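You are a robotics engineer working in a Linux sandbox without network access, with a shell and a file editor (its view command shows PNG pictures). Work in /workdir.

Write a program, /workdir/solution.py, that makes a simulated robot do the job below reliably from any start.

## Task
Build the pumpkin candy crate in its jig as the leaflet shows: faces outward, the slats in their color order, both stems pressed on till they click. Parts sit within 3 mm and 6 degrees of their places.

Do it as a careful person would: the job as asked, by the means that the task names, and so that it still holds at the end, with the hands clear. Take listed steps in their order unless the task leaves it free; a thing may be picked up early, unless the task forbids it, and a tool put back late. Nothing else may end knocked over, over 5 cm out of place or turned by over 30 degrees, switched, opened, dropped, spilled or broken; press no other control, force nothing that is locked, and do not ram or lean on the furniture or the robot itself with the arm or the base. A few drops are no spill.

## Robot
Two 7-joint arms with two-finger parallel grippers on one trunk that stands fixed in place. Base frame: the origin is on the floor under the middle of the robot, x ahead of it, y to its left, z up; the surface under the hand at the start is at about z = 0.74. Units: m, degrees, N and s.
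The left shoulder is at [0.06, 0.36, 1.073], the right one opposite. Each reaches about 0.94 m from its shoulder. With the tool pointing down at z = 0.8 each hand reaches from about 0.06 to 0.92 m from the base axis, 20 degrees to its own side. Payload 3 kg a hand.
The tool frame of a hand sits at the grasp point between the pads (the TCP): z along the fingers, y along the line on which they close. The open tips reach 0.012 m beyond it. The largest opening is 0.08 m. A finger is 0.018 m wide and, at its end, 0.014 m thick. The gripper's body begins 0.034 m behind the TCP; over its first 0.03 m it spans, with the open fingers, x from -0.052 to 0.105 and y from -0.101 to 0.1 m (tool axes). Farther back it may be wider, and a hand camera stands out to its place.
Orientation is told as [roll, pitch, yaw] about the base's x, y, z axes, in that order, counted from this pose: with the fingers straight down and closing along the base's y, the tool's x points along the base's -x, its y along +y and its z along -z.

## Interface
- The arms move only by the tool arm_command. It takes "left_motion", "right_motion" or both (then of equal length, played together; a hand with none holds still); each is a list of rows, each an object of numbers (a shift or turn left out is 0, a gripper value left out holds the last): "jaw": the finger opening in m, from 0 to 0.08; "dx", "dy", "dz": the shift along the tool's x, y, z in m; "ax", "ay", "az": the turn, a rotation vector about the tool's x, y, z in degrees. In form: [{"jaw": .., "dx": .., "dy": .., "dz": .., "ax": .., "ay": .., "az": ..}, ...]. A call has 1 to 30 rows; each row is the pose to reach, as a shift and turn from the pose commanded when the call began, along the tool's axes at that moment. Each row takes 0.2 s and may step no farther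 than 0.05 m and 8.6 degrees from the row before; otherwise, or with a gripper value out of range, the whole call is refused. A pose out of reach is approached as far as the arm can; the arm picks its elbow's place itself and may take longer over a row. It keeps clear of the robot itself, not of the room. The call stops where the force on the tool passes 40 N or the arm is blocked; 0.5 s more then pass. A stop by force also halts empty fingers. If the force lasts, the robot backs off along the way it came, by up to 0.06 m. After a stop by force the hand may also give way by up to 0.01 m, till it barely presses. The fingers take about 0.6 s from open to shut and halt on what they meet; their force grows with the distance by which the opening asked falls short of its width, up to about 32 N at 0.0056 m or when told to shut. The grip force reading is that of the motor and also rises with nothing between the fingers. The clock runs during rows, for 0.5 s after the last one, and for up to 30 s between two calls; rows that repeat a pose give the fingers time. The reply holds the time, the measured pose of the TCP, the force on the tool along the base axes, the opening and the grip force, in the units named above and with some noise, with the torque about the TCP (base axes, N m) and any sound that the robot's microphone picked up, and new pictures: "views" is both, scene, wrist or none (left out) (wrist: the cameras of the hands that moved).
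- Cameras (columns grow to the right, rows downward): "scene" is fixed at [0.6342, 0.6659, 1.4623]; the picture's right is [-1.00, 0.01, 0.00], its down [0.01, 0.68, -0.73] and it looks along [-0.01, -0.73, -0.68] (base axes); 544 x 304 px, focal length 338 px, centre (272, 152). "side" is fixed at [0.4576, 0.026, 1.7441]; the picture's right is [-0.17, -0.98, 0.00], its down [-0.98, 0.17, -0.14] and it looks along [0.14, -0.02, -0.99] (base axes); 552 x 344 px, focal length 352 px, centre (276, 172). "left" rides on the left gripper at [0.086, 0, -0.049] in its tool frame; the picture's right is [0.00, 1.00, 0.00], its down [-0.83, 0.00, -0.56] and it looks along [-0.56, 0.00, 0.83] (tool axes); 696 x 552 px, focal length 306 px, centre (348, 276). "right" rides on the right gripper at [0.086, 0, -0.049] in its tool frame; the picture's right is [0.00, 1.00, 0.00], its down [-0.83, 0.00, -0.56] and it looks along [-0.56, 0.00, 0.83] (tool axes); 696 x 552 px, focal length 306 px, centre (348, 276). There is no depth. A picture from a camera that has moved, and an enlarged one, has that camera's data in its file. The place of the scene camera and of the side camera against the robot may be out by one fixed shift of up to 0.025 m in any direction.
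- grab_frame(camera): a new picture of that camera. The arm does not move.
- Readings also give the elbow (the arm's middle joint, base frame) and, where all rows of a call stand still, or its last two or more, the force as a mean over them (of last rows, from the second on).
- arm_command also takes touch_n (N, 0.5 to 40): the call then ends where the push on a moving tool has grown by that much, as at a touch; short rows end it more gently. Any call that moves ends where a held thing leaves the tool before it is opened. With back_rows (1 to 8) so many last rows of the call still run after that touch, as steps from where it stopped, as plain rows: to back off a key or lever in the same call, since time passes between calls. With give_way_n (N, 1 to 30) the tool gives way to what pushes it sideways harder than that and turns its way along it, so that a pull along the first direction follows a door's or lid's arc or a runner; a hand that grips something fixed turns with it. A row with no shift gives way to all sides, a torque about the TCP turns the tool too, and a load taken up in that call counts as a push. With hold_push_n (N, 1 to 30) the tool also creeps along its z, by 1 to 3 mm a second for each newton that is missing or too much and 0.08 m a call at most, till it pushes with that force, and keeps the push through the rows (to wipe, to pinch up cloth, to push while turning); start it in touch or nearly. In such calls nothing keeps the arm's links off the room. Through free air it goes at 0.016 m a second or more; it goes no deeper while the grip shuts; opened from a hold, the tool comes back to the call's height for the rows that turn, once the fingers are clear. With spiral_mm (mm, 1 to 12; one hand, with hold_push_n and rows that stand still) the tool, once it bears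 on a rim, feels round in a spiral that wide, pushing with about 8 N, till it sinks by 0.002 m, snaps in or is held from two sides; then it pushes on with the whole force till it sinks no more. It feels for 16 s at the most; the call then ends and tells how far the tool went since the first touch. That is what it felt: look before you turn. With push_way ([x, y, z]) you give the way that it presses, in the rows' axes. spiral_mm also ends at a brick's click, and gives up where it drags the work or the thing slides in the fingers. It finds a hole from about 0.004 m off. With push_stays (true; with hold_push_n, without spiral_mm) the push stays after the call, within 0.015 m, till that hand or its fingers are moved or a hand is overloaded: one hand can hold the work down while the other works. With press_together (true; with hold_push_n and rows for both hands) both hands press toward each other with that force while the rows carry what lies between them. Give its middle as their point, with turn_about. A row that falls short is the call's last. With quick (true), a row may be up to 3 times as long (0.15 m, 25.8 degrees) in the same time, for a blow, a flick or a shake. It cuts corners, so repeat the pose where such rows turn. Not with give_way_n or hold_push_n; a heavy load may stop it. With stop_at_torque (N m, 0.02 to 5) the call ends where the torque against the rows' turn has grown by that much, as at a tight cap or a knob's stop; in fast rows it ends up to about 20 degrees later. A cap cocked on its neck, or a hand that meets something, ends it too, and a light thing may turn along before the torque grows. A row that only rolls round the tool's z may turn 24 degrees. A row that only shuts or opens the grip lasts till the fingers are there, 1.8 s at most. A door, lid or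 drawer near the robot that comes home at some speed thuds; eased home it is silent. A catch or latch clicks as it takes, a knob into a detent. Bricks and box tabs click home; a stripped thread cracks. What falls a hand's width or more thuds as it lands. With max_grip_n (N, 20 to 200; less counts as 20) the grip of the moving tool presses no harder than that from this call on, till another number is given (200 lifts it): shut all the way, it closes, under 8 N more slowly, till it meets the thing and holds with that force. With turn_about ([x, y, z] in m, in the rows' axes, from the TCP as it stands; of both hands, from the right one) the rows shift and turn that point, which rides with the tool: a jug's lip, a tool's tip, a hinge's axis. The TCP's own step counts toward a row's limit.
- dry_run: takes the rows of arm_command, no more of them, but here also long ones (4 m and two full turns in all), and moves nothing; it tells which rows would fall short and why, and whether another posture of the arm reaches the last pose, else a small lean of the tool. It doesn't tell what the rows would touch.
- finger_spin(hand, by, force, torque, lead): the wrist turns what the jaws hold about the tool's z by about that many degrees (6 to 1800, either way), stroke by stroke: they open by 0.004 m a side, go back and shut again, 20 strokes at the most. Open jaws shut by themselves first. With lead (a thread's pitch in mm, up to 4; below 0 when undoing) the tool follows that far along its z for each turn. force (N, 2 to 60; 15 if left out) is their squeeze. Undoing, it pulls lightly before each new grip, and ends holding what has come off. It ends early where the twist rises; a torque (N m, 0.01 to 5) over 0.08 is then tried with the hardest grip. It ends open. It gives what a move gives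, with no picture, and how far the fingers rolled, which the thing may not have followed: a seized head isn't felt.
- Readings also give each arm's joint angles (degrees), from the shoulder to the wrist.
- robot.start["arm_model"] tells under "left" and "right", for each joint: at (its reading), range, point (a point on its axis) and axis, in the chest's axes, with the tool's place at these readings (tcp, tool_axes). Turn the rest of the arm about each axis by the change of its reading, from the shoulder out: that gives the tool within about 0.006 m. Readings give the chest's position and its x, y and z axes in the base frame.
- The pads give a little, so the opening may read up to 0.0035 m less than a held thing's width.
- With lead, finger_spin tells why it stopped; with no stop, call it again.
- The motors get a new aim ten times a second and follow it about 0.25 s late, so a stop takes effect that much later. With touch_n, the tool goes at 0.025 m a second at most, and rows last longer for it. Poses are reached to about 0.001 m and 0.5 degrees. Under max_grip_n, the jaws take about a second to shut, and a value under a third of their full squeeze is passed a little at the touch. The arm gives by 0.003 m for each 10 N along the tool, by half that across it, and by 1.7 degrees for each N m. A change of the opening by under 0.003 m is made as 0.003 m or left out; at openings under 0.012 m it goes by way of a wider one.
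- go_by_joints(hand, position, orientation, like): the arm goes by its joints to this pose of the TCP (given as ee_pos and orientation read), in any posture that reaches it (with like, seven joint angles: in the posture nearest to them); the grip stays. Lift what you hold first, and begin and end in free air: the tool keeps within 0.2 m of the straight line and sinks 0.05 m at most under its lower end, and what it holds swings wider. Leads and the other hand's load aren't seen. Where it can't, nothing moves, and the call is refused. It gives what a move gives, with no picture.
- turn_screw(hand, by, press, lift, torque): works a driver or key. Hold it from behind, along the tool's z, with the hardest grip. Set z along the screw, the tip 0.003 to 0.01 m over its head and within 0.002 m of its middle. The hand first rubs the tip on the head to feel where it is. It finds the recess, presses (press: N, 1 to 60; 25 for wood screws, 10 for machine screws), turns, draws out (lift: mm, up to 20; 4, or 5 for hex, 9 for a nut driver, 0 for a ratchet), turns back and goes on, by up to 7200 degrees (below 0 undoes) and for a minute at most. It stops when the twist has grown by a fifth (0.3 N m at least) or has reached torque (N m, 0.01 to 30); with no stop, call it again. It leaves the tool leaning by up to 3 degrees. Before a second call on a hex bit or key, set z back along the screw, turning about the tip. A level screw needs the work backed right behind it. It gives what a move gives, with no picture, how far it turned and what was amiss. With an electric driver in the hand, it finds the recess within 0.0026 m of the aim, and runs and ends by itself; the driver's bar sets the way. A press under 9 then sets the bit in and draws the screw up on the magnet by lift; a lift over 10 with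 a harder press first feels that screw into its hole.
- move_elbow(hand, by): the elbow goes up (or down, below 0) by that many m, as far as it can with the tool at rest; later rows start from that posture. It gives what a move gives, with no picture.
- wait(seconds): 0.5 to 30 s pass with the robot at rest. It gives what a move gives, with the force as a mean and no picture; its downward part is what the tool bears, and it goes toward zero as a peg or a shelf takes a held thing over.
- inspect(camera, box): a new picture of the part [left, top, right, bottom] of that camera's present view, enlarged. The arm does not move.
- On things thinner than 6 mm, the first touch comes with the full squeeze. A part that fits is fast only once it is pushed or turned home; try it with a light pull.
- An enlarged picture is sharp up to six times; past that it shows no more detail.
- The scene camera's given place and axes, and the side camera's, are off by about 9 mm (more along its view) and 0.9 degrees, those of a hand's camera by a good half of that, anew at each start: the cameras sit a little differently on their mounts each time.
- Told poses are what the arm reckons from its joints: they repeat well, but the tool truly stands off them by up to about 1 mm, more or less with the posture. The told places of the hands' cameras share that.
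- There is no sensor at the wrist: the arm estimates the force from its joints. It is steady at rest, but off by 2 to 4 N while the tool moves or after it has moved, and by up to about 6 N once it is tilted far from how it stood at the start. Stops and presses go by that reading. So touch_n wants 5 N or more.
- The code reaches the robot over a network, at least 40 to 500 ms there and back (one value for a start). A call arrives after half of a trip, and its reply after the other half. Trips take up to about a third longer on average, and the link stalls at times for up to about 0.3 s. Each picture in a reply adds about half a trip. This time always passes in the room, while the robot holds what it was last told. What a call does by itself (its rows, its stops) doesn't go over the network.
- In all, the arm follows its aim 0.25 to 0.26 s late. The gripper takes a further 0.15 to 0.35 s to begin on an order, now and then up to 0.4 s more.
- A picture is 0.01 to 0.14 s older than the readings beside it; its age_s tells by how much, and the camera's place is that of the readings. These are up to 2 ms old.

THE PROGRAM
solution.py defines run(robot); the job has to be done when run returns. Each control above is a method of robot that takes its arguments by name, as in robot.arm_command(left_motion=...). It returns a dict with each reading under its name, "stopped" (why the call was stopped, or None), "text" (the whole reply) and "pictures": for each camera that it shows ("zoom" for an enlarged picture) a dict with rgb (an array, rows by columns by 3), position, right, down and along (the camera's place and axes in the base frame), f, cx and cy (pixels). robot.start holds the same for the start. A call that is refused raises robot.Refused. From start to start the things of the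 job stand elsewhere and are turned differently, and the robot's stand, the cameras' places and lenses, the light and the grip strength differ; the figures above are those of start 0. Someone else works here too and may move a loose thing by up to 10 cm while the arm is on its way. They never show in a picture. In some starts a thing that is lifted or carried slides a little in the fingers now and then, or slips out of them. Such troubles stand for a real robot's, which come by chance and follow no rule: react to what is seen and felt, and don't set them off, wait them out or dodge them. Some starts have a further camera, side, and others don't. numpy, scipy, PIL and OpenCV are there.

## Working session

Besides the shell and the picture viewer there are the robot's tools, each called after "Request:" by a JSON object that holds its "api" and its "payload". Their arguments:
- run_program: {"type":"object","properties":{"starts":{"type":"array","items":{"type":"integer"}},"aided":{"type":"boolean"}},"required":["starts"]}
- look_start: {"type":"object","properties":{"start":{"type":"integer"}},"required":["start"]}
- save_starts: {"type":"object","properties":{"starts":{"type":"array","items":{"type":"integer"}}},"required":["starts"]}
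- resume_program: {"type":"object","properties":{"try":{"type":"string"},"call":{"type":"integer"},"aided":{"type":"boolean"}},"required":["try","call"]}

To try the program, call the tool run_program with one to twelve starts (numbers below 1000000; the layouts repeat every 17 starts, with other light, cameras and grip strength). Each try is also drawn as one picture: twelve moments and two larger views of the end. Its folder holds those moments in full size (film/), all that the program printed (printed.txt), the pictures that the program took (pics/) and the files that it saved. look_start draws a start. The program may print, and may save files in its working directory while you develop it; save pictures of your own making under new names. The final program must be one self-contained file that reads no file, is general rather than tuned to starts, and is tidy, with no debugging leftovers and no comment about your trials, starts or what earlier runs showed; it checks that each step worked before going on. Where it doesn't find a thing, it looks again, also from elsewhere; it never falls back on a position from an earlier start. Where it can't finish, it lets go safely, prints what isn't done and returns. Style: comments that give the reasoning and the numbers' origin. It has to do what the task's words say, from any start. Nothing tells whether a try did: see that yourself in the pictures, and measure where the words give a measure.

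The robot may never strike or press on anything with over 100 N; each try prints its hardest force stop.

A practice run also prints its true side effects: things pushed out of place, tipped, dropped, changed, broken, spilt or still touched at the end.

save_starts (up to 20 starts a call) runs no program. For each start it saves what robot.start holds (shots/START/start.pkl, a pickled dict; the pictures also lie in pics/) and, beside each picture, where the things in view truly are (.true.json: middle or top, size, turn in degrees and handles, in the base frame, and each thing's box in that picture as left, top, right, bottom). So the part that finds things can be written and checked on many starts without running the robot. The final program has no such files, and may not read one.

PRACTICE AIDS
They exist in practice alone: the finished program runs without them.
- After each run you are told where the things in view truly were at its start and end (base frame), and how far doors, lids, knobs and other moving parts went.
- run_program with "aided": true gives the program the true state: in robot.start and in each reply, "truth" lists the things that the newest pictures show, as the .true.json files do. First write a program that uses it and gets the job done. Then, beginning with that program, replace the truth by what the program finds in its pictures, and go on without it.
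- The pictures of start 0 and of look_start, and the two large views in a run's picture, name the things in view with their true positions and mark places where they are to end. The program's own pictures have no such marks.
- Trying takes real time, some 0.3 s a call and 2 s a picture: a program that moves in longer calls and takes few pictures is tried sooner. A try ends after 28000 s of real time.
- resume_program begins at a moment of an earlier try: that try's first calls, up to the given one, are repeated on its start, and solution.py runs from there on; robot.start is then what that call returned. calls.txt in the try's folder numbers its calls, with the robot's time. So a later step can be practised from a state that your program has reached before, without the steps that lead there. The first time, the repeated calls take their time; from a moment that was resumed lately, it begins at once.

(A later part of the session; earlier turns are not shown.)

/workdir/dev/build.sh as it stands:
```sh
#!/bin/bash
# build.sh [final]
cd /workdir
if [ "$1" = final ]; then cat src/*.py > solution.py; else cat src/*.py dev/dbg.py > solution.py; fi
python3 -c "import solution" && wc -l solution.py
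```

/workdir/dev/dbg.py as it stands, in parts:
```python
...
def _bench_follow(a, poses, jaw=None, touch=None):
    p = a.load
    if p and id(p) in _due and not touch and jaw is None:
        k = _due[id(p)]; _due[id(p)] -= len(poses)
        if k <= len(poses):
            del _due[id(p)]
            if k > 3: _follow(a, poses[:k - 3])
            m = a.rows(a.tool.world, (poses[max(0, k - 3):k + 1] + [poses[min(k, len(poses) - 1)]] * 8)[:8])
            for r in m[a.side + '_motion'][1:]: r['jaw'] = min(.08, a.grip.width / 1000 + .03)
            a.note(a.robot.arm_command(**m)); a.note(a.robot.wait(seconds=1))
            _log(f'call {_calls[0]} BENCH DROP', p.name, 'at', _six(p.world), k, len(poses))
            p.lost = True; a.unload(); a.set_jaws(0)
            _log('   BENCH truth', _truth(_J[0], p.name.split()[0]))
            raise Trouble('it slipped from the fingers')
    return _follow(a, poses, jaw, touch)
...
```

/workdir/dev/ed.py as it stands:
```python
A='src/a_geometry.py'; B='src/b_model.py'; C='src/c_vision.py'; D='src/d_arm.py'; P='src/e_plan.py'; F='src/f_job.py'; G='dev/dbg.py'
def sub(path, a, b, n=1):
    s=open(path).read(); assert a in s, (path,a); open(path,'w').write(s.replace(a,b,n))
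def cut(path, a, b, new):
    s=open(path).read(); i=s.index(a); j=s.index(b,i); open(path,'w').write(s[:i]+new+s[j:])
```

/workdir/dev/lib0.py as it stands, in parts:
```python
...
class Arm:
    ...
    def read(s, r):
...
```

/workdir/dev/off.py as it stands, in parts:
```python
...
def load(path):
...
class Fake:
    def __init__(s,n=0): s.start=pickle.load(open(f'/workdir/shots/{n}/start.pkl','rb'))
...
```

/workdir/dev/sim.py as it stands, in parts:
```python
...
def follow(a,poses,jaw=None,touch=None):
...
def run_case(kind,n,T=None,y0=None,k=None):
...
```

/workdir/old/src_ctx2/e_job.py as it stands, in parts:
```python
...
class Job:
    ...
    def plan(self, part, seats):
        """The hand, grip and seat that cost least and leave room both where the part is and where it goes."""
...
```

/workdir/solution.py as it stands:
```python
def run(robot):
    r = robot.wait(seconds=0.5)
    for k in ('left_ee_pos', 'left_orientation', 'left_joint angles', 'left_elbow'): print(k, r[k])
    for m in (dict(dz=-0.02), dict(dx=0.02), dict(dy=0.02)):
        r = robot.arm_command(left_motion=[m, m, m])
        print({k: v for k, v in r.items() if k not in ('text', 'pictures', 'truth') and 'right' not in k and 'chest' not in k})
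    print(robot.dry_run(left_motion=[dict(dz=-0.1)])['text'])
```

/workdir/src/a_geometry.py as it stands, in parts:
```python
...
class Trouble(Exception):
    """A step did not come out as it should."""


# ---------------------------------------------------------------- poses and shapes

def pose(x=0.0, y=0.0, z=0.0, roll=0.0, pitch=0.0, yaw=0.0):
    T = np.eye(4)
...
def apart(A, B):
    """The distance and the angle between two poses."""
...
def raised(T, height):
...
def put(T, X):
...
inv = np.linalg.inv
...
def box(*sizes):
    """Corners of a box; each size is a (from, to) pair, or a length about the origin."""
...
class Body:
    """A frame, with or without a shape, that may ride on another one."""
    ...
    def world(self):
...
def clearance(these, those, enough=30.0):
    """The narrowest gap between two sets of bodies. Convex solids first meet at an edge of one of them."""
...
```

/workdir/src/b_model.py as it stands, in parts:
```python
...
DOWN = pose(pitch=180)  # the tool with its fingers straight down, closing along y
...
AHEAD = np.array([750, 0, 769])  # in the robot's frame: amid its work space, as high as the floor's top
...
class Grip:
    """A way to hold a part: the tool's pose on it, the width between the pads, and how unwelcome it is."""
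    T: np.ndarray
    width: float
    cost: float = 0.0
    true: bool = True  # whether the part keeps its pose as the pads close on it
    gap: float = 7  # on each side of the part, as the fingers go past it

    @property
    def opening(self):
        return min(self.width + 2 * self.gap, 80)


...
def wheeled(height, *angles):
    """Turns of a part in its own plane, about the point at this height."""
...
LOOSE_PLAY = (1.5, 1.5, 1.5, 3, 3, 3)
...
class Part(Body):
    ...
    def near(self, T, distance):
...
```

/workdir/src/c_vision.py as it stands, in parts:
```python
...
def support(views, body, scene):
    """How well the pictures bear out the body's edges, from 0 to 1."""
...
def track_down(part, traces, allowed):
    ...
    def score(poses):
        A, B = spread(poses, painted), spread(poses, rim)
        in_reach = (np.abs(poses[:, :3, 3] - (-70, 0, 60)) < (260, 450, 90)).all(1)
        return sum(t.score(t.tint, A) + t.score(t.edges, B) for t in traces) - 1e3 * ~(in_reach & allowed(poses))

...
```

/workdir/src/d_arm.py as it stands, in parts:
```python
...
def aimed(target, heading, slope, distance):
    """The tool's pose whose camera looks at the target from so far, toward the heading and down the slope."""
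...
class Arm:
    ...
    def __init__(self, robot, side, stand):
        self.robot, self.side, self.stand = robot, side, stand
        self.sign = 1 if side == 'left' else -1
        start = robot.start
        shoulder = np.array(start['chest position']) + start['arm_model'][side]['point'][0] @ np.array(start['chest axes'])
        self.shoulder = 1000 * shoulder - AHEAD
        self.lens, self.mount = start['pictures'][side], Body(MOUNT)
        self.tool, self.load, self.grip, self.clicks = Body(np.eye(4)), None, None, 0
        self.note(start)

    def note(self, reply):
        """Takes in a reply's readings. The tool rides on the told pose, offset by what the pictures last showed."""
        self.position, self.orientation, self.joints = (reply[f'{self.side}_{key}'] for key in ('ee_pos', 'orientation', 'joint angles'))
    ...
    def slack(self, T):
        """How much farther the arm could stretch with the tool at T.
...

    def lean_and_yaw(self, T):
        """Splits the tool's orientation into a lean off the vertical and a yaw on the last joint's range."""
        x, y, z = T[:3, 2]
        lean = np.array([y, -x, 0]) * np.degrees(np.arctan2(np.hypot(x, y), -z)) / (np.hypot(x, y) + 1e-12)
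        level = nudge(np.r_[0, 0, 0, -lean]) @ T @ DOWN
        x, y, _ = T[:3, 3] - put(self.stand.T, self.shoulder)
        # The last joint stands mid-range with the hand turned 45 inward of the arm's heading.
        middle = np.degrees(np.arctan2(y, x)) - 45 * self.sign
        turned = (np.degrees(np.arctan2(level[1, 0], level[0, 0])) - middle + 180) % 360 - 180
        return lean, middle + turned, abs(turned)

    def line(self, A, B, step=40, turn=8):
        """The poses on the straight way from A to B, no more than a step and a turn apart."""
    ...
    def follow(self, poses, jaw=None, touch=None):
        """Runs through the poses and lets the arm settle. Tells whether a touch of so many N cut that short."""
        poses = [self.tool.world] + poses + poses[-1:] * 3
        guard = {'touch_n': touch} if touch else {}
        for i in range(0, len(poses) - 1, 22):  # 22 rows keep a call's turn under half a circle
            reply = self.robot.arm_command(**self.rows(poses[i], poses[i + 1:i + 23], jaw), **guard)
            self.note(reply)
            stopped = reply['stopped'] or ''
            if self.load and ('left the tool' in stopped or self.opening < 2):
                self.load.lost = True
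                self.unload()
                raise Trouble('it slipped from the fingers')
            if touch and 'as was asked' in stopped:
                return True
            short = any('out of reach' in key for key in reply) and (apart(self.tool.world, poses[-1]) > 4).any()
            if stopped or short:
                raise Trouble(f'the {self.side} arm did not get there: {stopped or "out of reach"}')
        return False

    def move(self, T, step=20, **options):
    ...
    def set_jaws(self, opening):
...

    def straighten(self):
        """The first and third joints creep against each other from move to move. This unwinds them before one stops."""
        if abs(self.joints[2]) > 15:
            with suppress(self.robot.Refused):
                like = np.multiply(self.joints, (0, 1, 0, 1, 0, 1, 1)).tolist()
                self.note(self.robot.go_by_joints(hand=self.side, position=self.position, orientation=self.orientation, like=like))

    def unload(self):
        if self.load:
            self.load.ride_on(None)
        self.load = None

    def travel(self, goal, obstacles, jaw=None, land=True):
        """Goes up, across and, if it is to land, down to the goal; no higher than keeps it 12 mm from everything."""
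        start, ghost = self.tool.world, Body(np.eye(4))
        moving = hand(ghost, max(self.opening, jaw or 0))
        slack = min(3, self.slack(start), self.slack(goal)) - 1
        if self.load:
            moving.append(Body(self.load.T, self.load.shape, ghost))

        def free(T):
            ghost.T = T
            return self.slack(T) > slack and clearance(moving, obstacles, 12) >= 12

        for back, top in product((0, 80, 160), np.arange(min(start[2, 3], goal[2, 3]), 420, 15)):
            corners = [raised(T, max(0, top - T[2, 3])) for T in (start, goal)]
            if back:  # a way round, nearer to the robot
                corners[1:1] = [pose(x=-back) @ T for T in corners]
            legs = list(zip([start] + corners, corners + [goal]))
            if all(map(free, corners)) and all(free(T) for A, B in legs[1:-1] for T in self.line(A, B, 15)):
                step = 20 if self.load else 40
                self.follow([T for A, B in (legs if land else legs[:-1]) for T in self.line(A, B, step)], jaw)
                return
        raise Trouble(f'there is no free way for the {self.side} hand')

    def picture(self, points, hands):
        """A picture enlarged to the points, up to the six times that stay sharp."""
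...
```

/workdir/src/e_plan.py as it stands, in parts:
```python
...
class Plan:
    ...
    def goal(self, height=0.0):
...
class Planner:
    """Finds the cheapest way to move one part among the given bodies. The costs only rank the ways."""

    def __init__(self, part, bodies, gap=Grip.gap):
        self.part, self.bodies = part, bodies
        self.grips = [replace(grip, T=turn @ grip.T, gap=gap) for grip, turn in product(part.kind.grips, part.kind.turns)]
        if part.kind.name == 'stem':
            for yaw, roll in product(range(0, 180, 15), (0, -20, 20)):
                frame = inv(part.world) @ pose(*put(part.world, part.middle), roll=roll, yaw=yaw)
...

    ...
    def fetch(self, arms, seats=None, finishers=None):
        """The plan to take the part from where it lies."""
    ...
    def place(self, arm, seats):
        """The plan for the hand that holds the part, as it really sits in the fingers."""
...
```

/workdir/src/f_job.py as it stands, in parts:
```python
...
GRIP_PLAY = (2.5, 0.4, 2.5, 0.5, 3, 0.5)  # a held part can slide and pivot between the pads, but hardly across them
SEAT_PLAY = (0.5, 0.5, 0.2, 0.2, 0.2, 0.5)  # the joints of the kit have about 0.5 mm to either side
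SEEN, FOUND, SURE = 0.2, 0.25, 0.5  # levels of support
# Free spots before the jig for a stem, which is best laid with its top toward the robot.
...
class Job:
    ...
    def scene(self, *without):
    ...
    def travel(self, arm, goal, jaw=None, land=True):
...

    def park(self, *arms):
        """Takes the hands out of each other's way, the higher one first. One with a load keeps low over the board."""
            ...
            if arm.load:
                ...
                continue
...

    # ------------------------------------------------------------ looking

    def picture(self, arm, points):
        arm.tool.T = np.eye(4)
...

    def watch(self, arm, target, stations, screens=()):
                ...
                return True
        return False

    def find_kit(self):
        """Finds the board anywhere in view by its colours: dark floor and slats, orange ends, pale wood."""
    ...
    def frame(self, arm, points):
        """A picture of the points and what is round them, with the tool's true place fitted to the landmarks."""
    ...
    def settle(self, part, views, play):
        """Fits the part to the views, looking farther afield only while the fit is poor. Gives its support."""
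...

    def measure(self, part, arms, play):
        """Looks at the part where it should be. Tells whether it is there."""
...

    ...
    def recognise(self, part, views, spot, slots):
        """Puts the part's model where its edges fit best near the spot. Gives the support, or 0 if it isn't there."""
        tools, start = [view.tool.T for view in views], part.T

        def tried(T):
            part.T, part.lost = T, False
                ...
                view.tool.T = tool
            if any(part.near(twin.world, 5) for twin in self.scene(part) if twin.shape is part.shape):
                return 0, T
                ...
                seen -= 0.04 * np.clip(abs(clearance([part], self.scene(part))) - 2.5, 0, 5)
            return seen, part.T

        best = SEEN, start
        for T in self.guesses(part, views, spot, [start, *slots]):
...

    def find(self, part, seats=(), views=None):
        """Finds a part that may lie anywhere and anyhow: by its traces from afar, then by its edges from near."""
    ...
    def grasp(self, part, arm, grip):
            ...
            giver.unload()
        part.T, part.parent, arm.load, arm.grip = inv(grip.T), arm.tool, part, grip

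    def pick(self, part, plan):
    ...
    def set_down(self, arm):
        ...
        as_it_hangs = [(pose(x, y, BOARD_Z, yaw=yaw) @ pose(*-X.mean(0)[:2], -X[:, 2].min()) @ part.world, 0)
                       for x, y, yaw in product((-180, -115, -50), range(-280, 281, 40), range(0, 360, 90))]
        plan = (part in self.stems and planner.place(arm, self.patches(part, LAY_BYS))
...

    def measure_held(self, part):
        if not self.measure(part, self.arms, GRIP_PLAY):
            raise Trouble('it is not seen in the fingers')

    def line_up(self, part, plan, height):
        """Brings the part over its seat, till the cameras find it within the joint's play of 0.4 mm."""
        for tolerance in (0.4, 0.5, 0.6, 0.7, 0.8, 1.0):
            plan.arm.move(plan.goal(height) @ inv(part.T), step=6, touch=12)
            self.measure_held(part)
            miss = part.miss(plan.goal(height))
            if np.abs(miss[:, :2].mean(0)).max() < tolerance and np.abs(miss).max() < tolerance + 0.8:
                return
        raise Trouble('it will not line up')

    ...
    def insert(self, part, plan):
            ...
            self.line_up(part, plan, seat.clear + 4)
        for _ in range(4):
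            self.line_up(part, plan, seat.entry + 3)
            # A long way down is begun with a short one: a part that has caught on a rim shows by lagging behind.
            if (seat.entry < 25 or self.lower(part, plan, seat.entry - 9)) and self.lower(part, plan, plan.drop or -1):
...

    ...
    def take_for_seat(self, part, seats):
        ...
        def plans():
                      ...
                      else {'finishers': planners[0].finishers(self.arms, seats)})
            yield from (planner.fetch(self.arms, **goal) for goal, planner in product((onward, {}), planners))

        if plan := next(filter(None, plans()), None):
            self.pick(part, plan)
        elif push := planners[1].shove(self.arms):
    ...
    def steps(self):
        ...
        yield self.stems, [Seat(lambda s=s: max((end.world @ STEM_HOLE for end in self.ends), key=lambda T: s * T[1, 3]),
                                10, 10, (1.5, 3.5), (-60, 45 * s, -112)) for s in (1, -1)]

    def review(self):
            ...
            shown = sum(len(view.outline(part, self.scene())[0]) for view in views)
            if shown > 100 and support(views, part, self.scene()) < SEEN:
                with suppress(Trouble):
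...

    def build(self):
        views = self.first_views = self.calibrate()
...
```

```bash
cd /workdir && awk '/call 615/,0' runs/026_start54/log.txt | cut -c9-230 | head -24; echo; awk '/call 513/,/call 598/' runs/026_start48/log.txt | cut -c9-200 | grep -v "  v[0-9]"
```

```text
call 615 PLAN green slat left cost 18.5 drop 0.0 w 26 grip [72.0, 13.0, -0.0, 90.0, 0.0, 180.0] from [-98.6, 133.0, -4.0, 0.3, 0.0, -91.3] to None slack 167 167
  v128 sup 0.20 green slat [-100.2, 61.1, -17.0, 89.7, 0.0, 88.7] bias [-0.1  0.4  0. ]
call 630 HANDOVER green slat right cost 4.1 drop 0 w 6 grip [-32.0, 0.0, -9.0, 180.0, 0.0, 0.0] from [-124.7, -33.4, 148.9, -45.0, 0.0, 160.8] to [-48.2, -32.0, 48.0, -0.0, 0.0, 90.1] slack 240 79
  v129 sup 0.07 green slat [-152.9, -17.7, 144.1, 134.9, 0.2, 160.7] bias [-0.  -1.5  0.8] [-0.3  0.7 -1.2]
call 634 TROUBLE it is not seen in the fingers
with the green slat: it is not seen in the fingers.
  regroup [751.1, 9.2, 768.5, 0.0, 0.0, 0.0]
call 647 HANDOVER green slat right cost 4.1 drop 0 w 6 grip [-32.0, 0.0, -9.0, 180.0, 0.0, 0.0] from [-125.1, -33.1, 148.9, -45.0, -0.2, 160.7] to [-48.2, -32.0, 48.0, -0.0, -0.0, 90.1] slack 240 79
  v130 sup 0.06 green slat [-154.4, -17.7, 144.7, 135.0, 0.1, 160.5] bias [-0.  -1.4  0.6] [-0.1  0.7 -1.3]
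call 651 TROUBLE it is not seen in the fingers
with the green slat: it is not seen in the fingers.
  regroup [750.8, 9.9, 768.5, 0.0, 0.0, 0.0]
call 655 TROUBLE there is nowhere to lay it
with the green slat: there is nowhere to lay it.
  regroup [750.8, 9.9, 768.5, 0.0, 0.0, 0.0]
call 658 TROUBLE there is nowhere to lay it
with the green slat: there is nowhere to lay it.
  regroup [750.8, 9.9, 768.5, 0.0, 0.0, 0.0]
call 661 TROUBLE there is nowhere to lay it
with the green slat: there is nowhere to lay it.
call 661 TROUBLE the green slat could not be put in place
shed: the green slat could not be put in place
call 662 TROUBLE there is nowhere to lay it
 hand could not withdraw: there is nowhere to lay it

call 513 insert divider right cost 8.5 drop 10 w 6 grip [-22.0, 0.0, 73.0, 0.0, -0.0, 180.0] from [-195.0, 17.9, 158.2, -44.9, -0.4, -169.2] to [-22.0, -24.0, 83.0, 0.0, -0.0, 180.0] slack 248
    off seat [ -0.6  -0.8 107.9  -0.2  -0.8   0.2] in hand [-1.  -0.3  0.2 -0.2  0.6 -0.3] w 5.1 F [ 2.73 -1.    0.04]
    off seat [ 0.8  0.1 96.9 -0.  -0.2  0.3] in hand [-1.2 -0.2  0.4 -0.2  0.9 -0.4] w 5.1 F [ 4.05 -0.05 -0.91]
    off seat [-0.4  0.3 96.7  0.1  0.2 -0.3] in hand [-1.3 -0.3  0.3 -0.2  0.9 -0.3] w 5.1 F [ 5.66 -1.39 -0.93]
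    off seat [ 1.1 -0.2 18.7 -0.2 -1.2 -0.1] in hand [-1.5 -0.4 -0.4 -0.4  1.9  0. ] w 5.1 F [ 2.17 -1.48 -1.01]
    off seat [ 0.5 -0.1 18.5 -0.1 -0.3 -0.1] in hand [-1.6 -0.4 -0.3 -0.4  2.   0. ] w 5.1 F [ 0.89 -2.36 -0.52]
    off seat [ 0.5 -0.8 17.7 -0.2 -0.  -0. ] in hand [-1.4 -0.4 -0.  -0.7  1.9 -0.1] w 5.1 F [ 2.16 -1.89 -0.43]
    off seat [ 0.1 -0.1 17.7 -0.5 -0.2  0.1] in hand [-1.4 -0.4  0.4 -0.8  2.1 -0.1] w 5.1 F [ 1.3  -0.97  0.21]
    off seat [ 1.1  0.2 16.3 -0.5 -0.6 -0. ] in hand [-1.5 -0.5  0.5 -0.9  2.  -0.1] w 5.1 F [-2.37 -0.9  10.47]
    off seat [ 0.2 -0.8 18.9 -0.5 -0.   0.1] in hand [-1.3 -0.4  0.6 -0.8  1.9 -0.2] w 5.1 F [2.5  0.09 0.23]
    off seat [ 0.5 -0.1 18.3 -0.1 -0.4  0. ] in hand [-1.5 -0.5  0.7 -0.8  2.2 -0.1] w 5.1 F [ 3.24 -0.37 -0.81]
    off seat [-0.4 -0.  17.8  0.   0.5  0.1] in hand [-1.2 -0.5  0.8 -0.8  1.8 -0.2] w 5.1 F [ 3.69 -0.96 -0.51]
    off seat [-0.   0.8 17.7  0.  -0.1 -0. ] in hand [-1.3 -0.5  0.6 -0.8  1.9 -0.1] w 5.1 F [ 3.43 -0.62 -0.85]
    off seat [-0.1 -0.4 17.5 -0.1 -0.1  0. ] in hand [-1.1 -0.5  1.  -0.9  1.9 -0.1] w 5.1 F [ 3.48 -1.41 -0.95]
    off seat [ 1.   0.1 15.6  0.1 -0.4 -0.1] in hand [-1.3 -0.6  0.9 -0.9  1.7 -0.1] w 5.1 F [ 0.65 -0.88  6.08]
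    off seat [-0.4 -0.5 19.9  0.   0.1 -0.1] in hand [-1.2 -0.5  1.1 -0.8  1.9 -0.1] w 5.1 F [ 2.82 -0.87 -1.47]
    off seat [-0.1  0.4 17.9 -0.1  0.1 -0.1] in hand [-1.1 -0.6  1.  -0.9  1.9 -0.1] w 5.1 F [ 2.85 -1.   -0.34]
    off seat [-0.3 -0.5 17.9  0.   0.  -0.1] in hand [-1.1 -0.5  1.  -0.8  1.9 -0.1] w 5.1 F [ 3.01 -0.31 -0.57]
    off seat [ 1.6  0.2 15.6 -0.  -0.5 -0.1] in hand [-1.2 -0.6  0.9 -1.   1.9 -0.1] w 5.1 F [-0.35 -0.43  7.52]
    off seat [ 0.5 -0.5 19.3 -0.1 -0.2 -0. ] in hand [-1.2 -0.6  1.1 -0.9  2.2 -0.1] w 5.1 F [ 2.85  0.01 -0.85]
    off seat [ 0.6 -0.6 18.4 -0.1 -0.3 -0.1] in hand [-1.2 -0.5  1.1 -0.9  2.2 -0.1] w 5.1 F [ 2.91 -0.26 -0.64]
    off seat [-0.9  1.  18.3  0.2  0.6 -0.1] in hand [-0.9 -0.5  0.4 -0.9  1.8 -0.1] w 5.1 F [ 2.91 -0.95  0.4 ]
    off seat [ 0.7 -0.5 17.4 -0.  -0.3 -0.1] in hand [-1.1 -0.5  0.5 -0.9  2.3 -0.1] w 5.1 F [ 2.32 -0.28 -0.52]
    off seat [-0.4 -0.2 18.3  0.  -0.3 -0.1] in hand [-1.1 -0.5  0.7 -0.8  2.2 -0.1] w 5.1 F [ 2.04 -0.71 -2.69]
    off seat [ 0.6  1.  15.8  0.2 -0.7 -0.1] in hand [-1.2 -0.5  0.4 -0.9  2.2 -0.1] w 5.1 F [-2.35  0.1   5.67]
    off seat [ 0.2  0.6 19.2  0.1 -0.3 -0.1] in hand [-1.1 -0.5  0.6 -0.8  2.2 -0.1] w 5.1 F [ 1.48  0.18 -1.  ]
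call 591 TROUBLE it will not go in
with the divider: it will not go in.
  regroup [750.8, -40.1, 769.4, -0.0, -0.0, 0.1]
call 598 insert divider right cost 11.9 drop 10 w 6 grip [-20.9, -0.5, 73.5, -0.8, -2.2, 179.9] from [-128.7, -270.9, 213.2, 0.0, 0.1, 45.5] to [20.9, -23.5, 83.5, -0.8, -2.2, -0.1] slack 228 
```

View /workdir/runs/026_start54/v129.jpg

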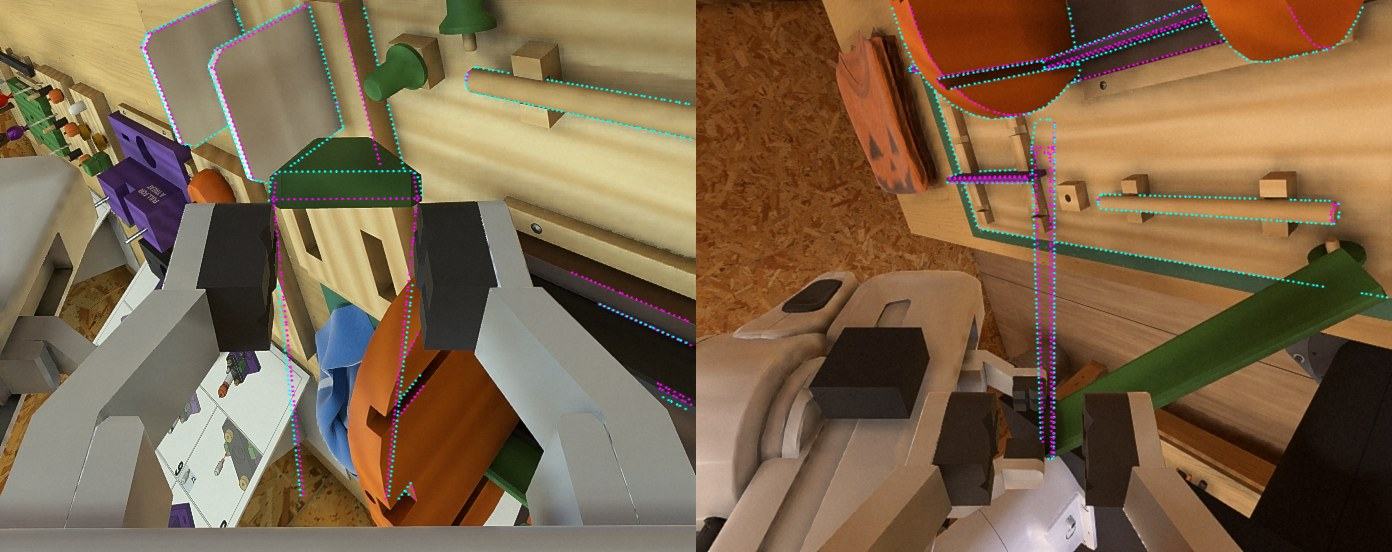

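```bash
cd /workdir
python3 - <<'EOF'
exec(open('dev/ed.py').read())
sub(A,'''    """A step did not come out as it should."""
''','''    """A step did not come out as it should."""


class NoWay(Trouble):
    """An arm cannot take the way that it was to go."""
''')
# ---- arm
sub(D,'''        self.note(start)

''','''        self.note(start)
        self.easy_posture = self.joints

''')
sub(D,'''    def lean_and_yaw(self, T):''','''    def drawn_in(self, T, slack):
        """The pose, shifted level toward the shoulder if it leaves the arm less than this slack."""
        way = (put(self.stand.T, self.shoulder) - T[:3, 3]) * (1, 1, 0)
        return pose(*way / np.linalg.norm(way) * max(0, slack - self.slack(T))) @ T

    def lean_and_yaw(self, T):''')
cut(D,"            short = any(","        return False\n\n    def move",'''            if stopped:
                raise Trouble(f'the {self.side} arm was {stopped}')
            if any('out of reach' in key for key in reply) and (apart(self.tool.world, poses[-1]) > 4).any():
                raise NoWay(f'the {self.side} arm fell short')
''')
cut(D,"    def straighten(self):","    def unload(self):",'''    def go_by_joints(self, T, like):
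        told = inv(self.stand.T) @ T @ inv(DOWN)
        orientation = Rotation.from_matrix(told[:3, :3]).as_euler('xyz', degrees=True)
        with suppress(self.robot.Refused):
            self.note(self.robot.go_by_joints(hand=self.side, position=((told[:3, 3] + AHEAD) / 1000).tolist(),
                                              orientation=orientation.tolist(), like=np.array(like).tolist()))

    def straighten(self):
        """The first and third joints creep against each other from move to move. This unwinds them before one stops."""
        if abs(self.joints[2]) > 15 or abs(self.joints[4]) > 90:
            self.go_by_joints(self.tool.parent.world, np.multiply(self.joints, (0, 1, 0, 1, 0, 1, 1)))

    def untangle(self):
        """Frees a wrist that has wound up against a stop: straight up without turning, then on by the joints."""
        with suppress(NoWay):
            self.move(self.drawn_in(raised(self.tool.world, max(0, 300 - self.tool.world[2, 3])), 5))
        if self.tool.world[2, 3] > 220:  # by the joints the tool may sink 50, and the crate is 140 high
            self.go_by_joints(pose(-200, 280 * self.sign, 350, yaw=-45 * self.sign) @ DOWN, self.easy_posture)

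''')
cut(D,"        slack = min(3, self.slack(start)","    def picture(",'''        slack = min(3, self.slack(start), self.slack(goal))
        if self.load:
            moving.append(Body(self.load.T, self.load.shape, ghost))

        def free(T):
            ghost.T = self.drawn_in(T, slack)
            return clearance(moving, obstacles, 12) >= 12

        for back, top in product((0, 80, 160), np.arange(min(start[2, 3], goal[2, 3]), 420, 15)):
            corners = [raised(T, max(0, top - T[2, 3])) for T in (start, goal)]
            if back:  # a way round, nearer to the robot
                corners[1:1] = [pose(x=-back) @ T for T in corners]
            legs = list(zip([start] + corners, corners + [goal]))
            if all(map(free, corners)) and all(free(T) for A, B in legs[1:-1] for T in self.line(A, B, 15)):
                way = [T for A, B in (legs if land else legs[:-1]) for T in self.line(A, B, 20 if self.load else 40)]
                self.follow([self.drawn_in(T, slack) for T in way], jaw)
                return
        raise NoWay(f'there is no free way for the {self.side} hand')

''')
# ---- grips
sub(B,'''    gap: float = 7  # on each side of the part, as the fingers go past it
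''','''    gap: float = 7  # on each side of the part, as the fingers go past it
    skew: float = 0  # how far the hand is rolled off the part's faces; the pads turn the part by that as they close
''')
sub(P,'''    def __init__(self, part, bodies, gap=Grip.gap):
        self.part, self.bodies = part, bodies
        self.grips = [replace(grip, T=turn @ grip.T, gap=gap) for grip, turn in product(part.kind.grips, part.kind.turns)]
''','''    def __init__(self, part, bodies, gap=Grip.gap, skews=(0,)):
        self.part, self.bodies = part, bodies
        self.grips = [replace(grip, T=turn @ grip.T @ pose(roll=skew), cost=grip.cost + abs(skew) / 5, gap=gap, skew=skew)
                      for grip, turn, skew in product(part.kind.grips, part.kind.turns, skews)]
''')
sub(F,'''        part.T, part.parent, arm.load, arm.grip = inv(grip.T), arm.tool, part, grip
''','''        arm.load, arm.grip = part, replace(grip, T=grip.T @ pose(roll=-grip.skew), skew=0)
        part.T, part.parent = inv(arm.grip.T), arm.tool
''')
sub(F,'''            yield from (planner.fetch(self.arms, **goal) for goal, planner in product((onward, {}), planners))
''','''            yield from (planner.fetch(self.arms, **goal) for goal, planner in product((onward, {}), planners))
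            if part.kind.axis is None:  # it may lean too far for the hand to lean with it
                yield Planner(part, self.scene(part), 12, (-45, -30, -15, 15, 30, 45)).fetch(self.arms)
''')
# ---- park
cut(F,"    def park(self, *arms):","    # ------------------------------------------------------------ looking",'''    def withdraw(self, arm):
        if arm.load:  # it keeps low over the board
            return self.travel(arm, pose(-130, 270 * arm.sign, 100, yaw=-45 * arm.sign) @ DOWN, land=False)
        post = aimed((-50, 40 * arm.sign, 0), -60 * arm.sign, 45, 600)
        if apart(arm.tool.world, post)[0] > 10:
            self.travel(arm, post)
        arm.straighten()

    def park(self, *arms):
        """Takes the hands out of each other's way, the higher one first."""
        for arm in sorted(arms, key=lambda arm: -arm.tool.world[2, 3]):
            try:
                self.withdraw(arm)
            except NoWay:
                arm.untangle()
                self.withdraw(arm)

''')
# ---- set down, swung part, dither, review
sub(F,"range(-280, 281, 40), range(0, 360, 90))]","range(-280, 281, 40), range(0, 360, 15))]")
cut(F,"    def measure_held(self, part):","    def line_up(",'''    def measure_held(self, part):
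        """Looks at a held part with both cameras. If it isn't as it was, it has swung round between the pads."""
        start = part.T
        if self.measure(part, self.arms, GRIP_PLAY):
            return
        views = [self.frame(arm, put(part.parent.world, box(*[1.5 * part.size] * 3))) for arm in self.arms]
        seen, T = max((self.trial(part, views, swing @ start, GRIP_PLAY) for swing in wheeled(6, *range(-120, 121, 15))),
                      key=itemgetter(0))
        part.T = T if seen > SEEN else start
        raise Trouble('it has swung round in the fingers' if seen > SEEN else 'it is not seen in the fingers')

''')
sub(F,'''    def measure(self, part, arms, play):''','''    def trial(self, part, views, T, play):
        """Fits the part from a guessed pose, and gives its support and pose. A wrong guess must not bend the next one."""
        tools = [view.tool.T for view in views]
        part.T, part.lost = T, False
        seen = self.settle(part, views, play)
        for view, tool in zip(views, tools):
            view.tool.T = tool
        return seen, part.T

    def measure(self, part, arms, play):''')
cut(F,"        tools, start = [view.tool.T for view in views], part.T\n\n        def tried","            if any(part.near(twin",'''        start = part.T

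        def tried(T):
            seen, T = self.trial(part, views, T, LOOSE_PLAY)
''')
sub(F,"            return seen, part.T\n\n        best = SEEN","            return seen, T\n\n        best = SEEN")
sub(F,'''    def line_up(self, part, plan, height):
        """Brings the part over its seat, till the cameras find it within the joint's play of 0.4 mm."""
        for tolerance in (0.4, 0.5, 0.6, 0.7, 0.8, 1.0):
            plan.arm.move(plan.goal(height) @ inv(part.T), step=6, touch=12)
            self.measure_held(part)
            miss = part.miss(plan.goal(height))
''','''    def line_up(self, part, plan, height, aside=(0, 0)):
        """Brings the part over its seat, till the cameras find it within the joint's play of 0.4 mm."""
        for tolerance in (0.4, 0.5, 0.6, 0.7, 0.8, 1.0):
            plan.arm.move(pose(*aside) @ plan.goal(height) @ inv(part.T), step=6, touch=12)
            self.measure_held(part)
            miss = part.miss(pose(*aside) @ plan.goal(height))
''')
sub(F,'''        for _ in range(4):
            self.line_up(part, plan, seat.entry + 3)
''','''        for aside in AIMS:
            self.line_up(part, plan, seat.entry + 3, aside)
''')
sub(F,"SEEN, FOUND, SURE =","""# The chamfers guide a part in from about 1.4 off. If one keeps catching, the cameras may err: it is tried to each side.
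AIMS = ((0, 0), (0, 0), (0.7, 0.7), (-0.7, -0.7), (0.7, -0.7), (-0.7, 0.7))
SEEN, FOUND, SURE =""")
cut(F,"            if shown > 100 and support","    def build(self):",'''            if shown > 100 and support(views, part, self.scene()) < 0.75 * SEEN:
                seated = part.T
                with suppress(Trouble):
                    self.find(part, [seat])
                if part.lost or part.near(seated, 10):  # much of it is hidden, so only a clear sight elsewhere counts
                    part.T, part.lost = seated, False
                else:
                    print(f'The {part.name} is out of its place.')
                    del self.placed[part]

''')
sub(C,"(260, 450, 90)","(260, 560, 90)")
EOF
dev/build.sh; cat dev/off.py; cat dev/drops.py
```

```text
1813 solution.py
import sys,glob,pickle,time
exec(''.join(open(f).read() for f in sorted(glob.glob('/workdir/src/*.py'))))
np.set_printoptions(precision=2, suppress=True, linewidth=200)
def six(T): return np.r_[T[:3, 3], Rotation.from_matrix(T[:3, :3]).as_euler('xyz', degrees=True)].round(1).tolist()
def load(path):
    d=pickle.load(open(path,'rb')); B=lambda l:[Body(T,globals()[n]) for n,T in l]
    scene=B(d['scene'])
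    for b,t in zip(scene,d.get('tints',[])): b.tint=t
    views=[View(dict(rgb=cv2.imdecode(v['jpg'],1),f=v['f'],cx=v['c'][0],cy=v['c'][1]),Body(v['tool']),Body(v['mount']),B(v['hands'])) for v in d['views']]
    return views,scene[d['body']] if d['body'] is not None else None,scene
def draw(view, bodies, scene, k=1):
    im = cv2.resize(view.rgb,None,fx=k,fy=k,interpolation=cv2.INTER_CUBIC)
    for b in bodies:
        X, uv, n, w = view.outline(b, scene)
        for (u, v), q in zip((uv+.5)*k-.5, w):
            cv2.circle(im, (int(u * 16), int(v * 16)), 10, (0, 255, 255) if q == 1 else (255, 0, 255), -1, cv2.LINE_AA, 4)
    return im
def rect(view,T,xr,yr,ppm=4,grid=10,gain=1.0):
    a=np.arange(xr[0]*ppm,xr[1]*ppm)/ppm; b=np.arange(yr[1]*ppm,yr[0]*ppm,-1)/ppm
    X=np.stack(np.broadcast_arrays(a[None,:],b[:,None],0.),-1)
    im=np.clip(sample(view.rgb.astype(np.float32),view.pixels(X,T))*gain,0,255).astype(np.uint8).copy()
    for g in range(-400,400,grid):
        u=int((g-xr[0])*ppm); v=int((yr[1]-g)*ppm)
        if 0<=u<im.shape[1]: im[::4,u]=(0,255,255); cv2.putText(im,str(g),(u+2,10),0,.35,(255,255,0))
        if 0<=v<im.shape[0]: im[v,::4]=(0,255,255); cv2.putText(im,str(g),(1,v-2),0,.35,(255,255,0))
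    return im
def save(im,p='/tmp/a.png'): cv2.imwrite(p,im[...,::-1])
class Fake:
    def __init__(s,n=0): s.start=pickle.load(open(f'/workdir/shots/{n}/start.pkl','rb'))
    def dry_run(s,**k): return {}
def fakejob(y0=10):
    j=Job(Fake()); j.stand.T=pose(-1,-y0); return j
import re,sys,glob
for d in sorted(glob.glob(f'/workdir/runs/{sys.argv[1]}_*')):
    L=open(d+'/log.txt').read().splitlines(); last=''
    for i,l in enumerate(L):
        if re.search('PLAN|HANDOVER| insert ',l): last=l
        m=re.search(r'BENCH DROP (.*) at \[(.*?)\]',l)
        real='left the tool' in l
        if not m and not real: continue
        if m: name=m[1]; at=[round(float(v)) for v in m[2].split(',')[:3]]
        else:
            name=re.search(r'(?:PLAN|HANDOVER|insert) (\w+(?: slat)?)',last)[1]; at='REAL '+re.search(r'row \d+',l)[0]+' '+re.search(r'call \d+ (\w+)',last)[1]+' w'+re.search(r' w (\d+)',last)[1]
        if len(sys.argv)>2 and sys.argv[2] not in name+str(at): continue
        f=next((x for x in L[i:i+400] if 'found centre' in x or 'nowhere to be' in x),'')
        t=next((x for x in L[i:i+4] if 'BENCH truth' in x),'')
        g=re.search(r'truth \[\(\[(.*?)\], (.*?), (\d+)',f)
        print(d[-2:],name,at,'->',([round(float(v)) for v in g[1].split(',')],g[3]) if g else 'LOST')
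```

```bash
cd /workdir && python3 dev/drops.py 026 stem; echo; python3 dev/drops.py 025; grep -h "BENCH DROP stem" -A1 runs/026_*/log.txt | grep truth | cut -c20-120
```

```text
48 stem [-92, -82, 118] -> ([-123, -70, -9], '103')
48 stem [-117, 126, 106] -> ([-180, 123, -7], '109')
48 stem [-106, 132, 50] -> LOST
49 stem [-155, 123, 53] -> ([-155, 123, 3], '0')
49 stem [-155, 122, 53] -> ([-155, 122, 3], '0')
50 stem [87, -132, 73] -> ([82, -139, -9], '103')
51 stem REAL row 4 insert w26 -> ([-96, -80, -8], '103')
51 stem [-168, 61, 103] -> LOST
51 stem [-142, 86, 122] -> ([-180, 113, -6], '109')
51 stem [-169, 113, 99] -> ([-229, 114, -17], '103')
52 stem [-112, -89, 70] -> ([-123, -124, -9], '103')
53 stem [-156, -102, 104] -> ([-156, -72, -9], '103')
53 stem [-182, -80, 13] -> ([-192, -87, -9], '103')
56 stem [-76, -132, 88] -> ([-61, -121, -1], '180')
56 stem [-148, 103, 120] -> ([-155, 123, 3], '0')
56 stem [-80, -78, 120] -> ([-91, -46, -1], '0')
56 stem REAL row 6 PLAN w25 -> ([-112, -63, -9], '103')
57 stem [1, 87, 137] -> ([-24, 132, -7], '109')
57 stem [-70, -284, 83] -> LOST
58 stem [-134, 68, 121] -> ([-202, 113, -9], '103')
58 stem [-155, 128, 52] -> LOST
58 stem [-180, -85, 13] -> ([-194, -94, -8], '103')
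58 stem [-157, -95, 133] -> LOST
59 stem [-114, 14, 120] -> ([-120, 30, 0], '0')
59 stem [-120, 30, 121] -> ([-119, 31, 0], '0')

36 stem REAL row 4 PLAN w26 -> LOST
37 stem REAL row 5 PLAN w39 -> LOST
40 black slat REAL row 5 insert w6 -> LOST
40 stem REAL row 6 insert w23 -> LOST
41 black slat REAL row 9 insert w6 -> LOST
42 green slat REAL row 10 insert w6 -> LOST
42 green slat REAL row 5 insert w6 -> LOST
45 black slat REAL row 11 insert w6 -> LOST
46 stem REAL row 14 insert w23 -> LOST
uth [([-155.0, 122.0, 3.0], -90.0, 0), ([-123.0, -70.0, -9.0], 40.0, 103)]
uth [([-180.0, 123.0, -7.0], -94.0, 109), ([-131.0, -76.0, -9.0], 71.0, 103)]
uth [([-112.0, 51.0, -9.0], -120.0, 103), ([-131.0, -76.0, -9.0], 71.0, 103)]
uth [([-155.0, 123.0, 3.0], -90.0, 0), ([-111.0, -129.0, -9.0], 24.0, 103)]
uth [([-155.0, 122.0, 3.0], -90.0, 0), ([-111.0, -129.0, -9.0], 24.0, 103)]
uth [([-155.0, 122.0, 3.0], -90.0, 0), ([82.0, -139.0, -9.0], -171.0, 103)]
uth [([-156.0, 122.0, 4.0], -94.0, 0), ([-324.0, -638.0, -757.0], 68.0, 103)]
uth [([-180.0, 113.0, -6.0], -77.0, 109), ([-324.0, -638.0, -757.0], 68.0, 103)]
uth [([-229.0, 114.0, -17.0], -68.0, 103), ([-324.0, -638.0, -757.0], 68.0, 103)]
uth [([-154.0, 121.0, 3.0], -90.0, 0), ([-123.0, -124.0, -9.0], 104.0, 103)]
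uth [([-156.0, 122.0, 3.0], -90.0, 0), ([-156.0, -72.0, -9.0], -32.0, 103)]
uth [([-156.0, 122.0, 3.0], -90.0, 0), ([-192.0, -87.0, -9.0], 6.0, 103)]
uth [([-155.0, 121.0, 3.0], -90.0, 0), ([-61.0, -121.0, -1.0], 52.0, 180)]
uth [([-155.0, 123.0, 3.0], -90.0, 0), ([-0.0, 87.0, 121.0], -135.0, 0)]
uth [([-91.0, -46.0, -1.0], -90.0, 0), ([-0.0, 87.0, 121.0], -135.0, 0)]
uth [([-24.0, 132.0, -7.0], 90.0, 109), ([-18.0, -347.0, -18.0], -87.0, 103)]
uth [([0.0, 87.0, 121.0], 14.0, 0), ([-30.0, -466.0, -18.0], 166.0, 103)]
uth [([-202.0, 113.0, -9.0], 143.0, 103), ([-231.0, -226.0, -17.0], 176.0, 103)]
uth [([-509.0, 277.0, -757.0], -105.0, 103), ([-231.0, -226.0, -17.0], 176.0, 103)]
uth [([-509.0, 277.0, -757.0], -105.0, 103), ([-194.0, -94.0, -8.0], 107.0, 103)]
uth [([-509.0, 277.0, -757.0], -105.0, 103), ([-437.0, 173.0, -757.0], -90.0, 103)]
uth [([-120.0, 30.0, -0.0], -90.0, 0), ([0.0, 87.0, 122.0], -45.0, 0)]
uth [([-119.0, 31.0, -0.0], -94.0, 0), ([0.0, 87.0, 122.0], -45.0, 0)]
```

```bash
cd /workdir && python3 - <<'EOF'
exec(open('dev/ed.py').read())
sub(F,"(-60, 45 * s, -112)","(-110, 45 * s, -112)")
sub(D,'''                self.unload()
                raise Trouble('it slipped from the fingers')''','''                self.unload()
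                self.set_jaws(self.grip.opening)  # the fingers may have shut on it where it landed
                raise Trouble('it slipped from the fingers')''')
sub(G,"p.lost = True; a.unload(); a.set_jaws(0)","p.lost = True; a.unload(); a.set_jaws(a.grip.opening)")
EOF
cat > /tmp/t50.py <<'EOF'
import sys; sys.argv=sys.argv[:1]
exec(open('/workdir/dev/sim.py').read())
for y0 in (-90,10,60):
    for roll in (-38,38,-55):
        run_case('slat',0,pose(0,186,2,roll,2,88),y0,2)
EOF
(time python3 /tmp/t50.py) 2>&1 | tail -14; nproc
```

```text
ok   slat 0 y0=-90 k=2 [0, 186, 2, -38, 2, 88] 29s pickl6 hand26 hand6 ins
ok   slat 0 y0=-90 k=2 [0, 186, 2, 38, 2, 88] 26s pickl6 hand26 hand6 ins
ok   slat 0 y0=-90 k=2 [0, 186, 2, -55, 2, 88] 23s pickl26 hand6 ins
ok   slat 0 y0=10 k=2 [0, 186, 2, -38, 2, 88] 33s pickl6 hand26 hand6 ins
ok   slat 0 y0=10 k=2 [0, 186, 2, 38, 2, 88] 10s pickl6 REACH REACH hand6 ins
ok   slat 0 y0=10 k=2 [0, 186, 2, -55, 2, 88] 21s pickl26 hand6 ins
ok   slat 0 y0=60 k=2 [0, 186, 2, -38, 2, 88] 36s pickl6 hand26 hand6 ins
ok   slat 0 y0=60 k=2 [0, 186, 2, 38, 2, 88] 10s pickl6 hand6 ins
ok   slat 0 y0=60 k=2 [0, 186, 2, -55, 2, 88] 20s pickl26 hand6 ins

real	3m31.554s
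user	3m30.643s
sys	0m0.121s
2
```

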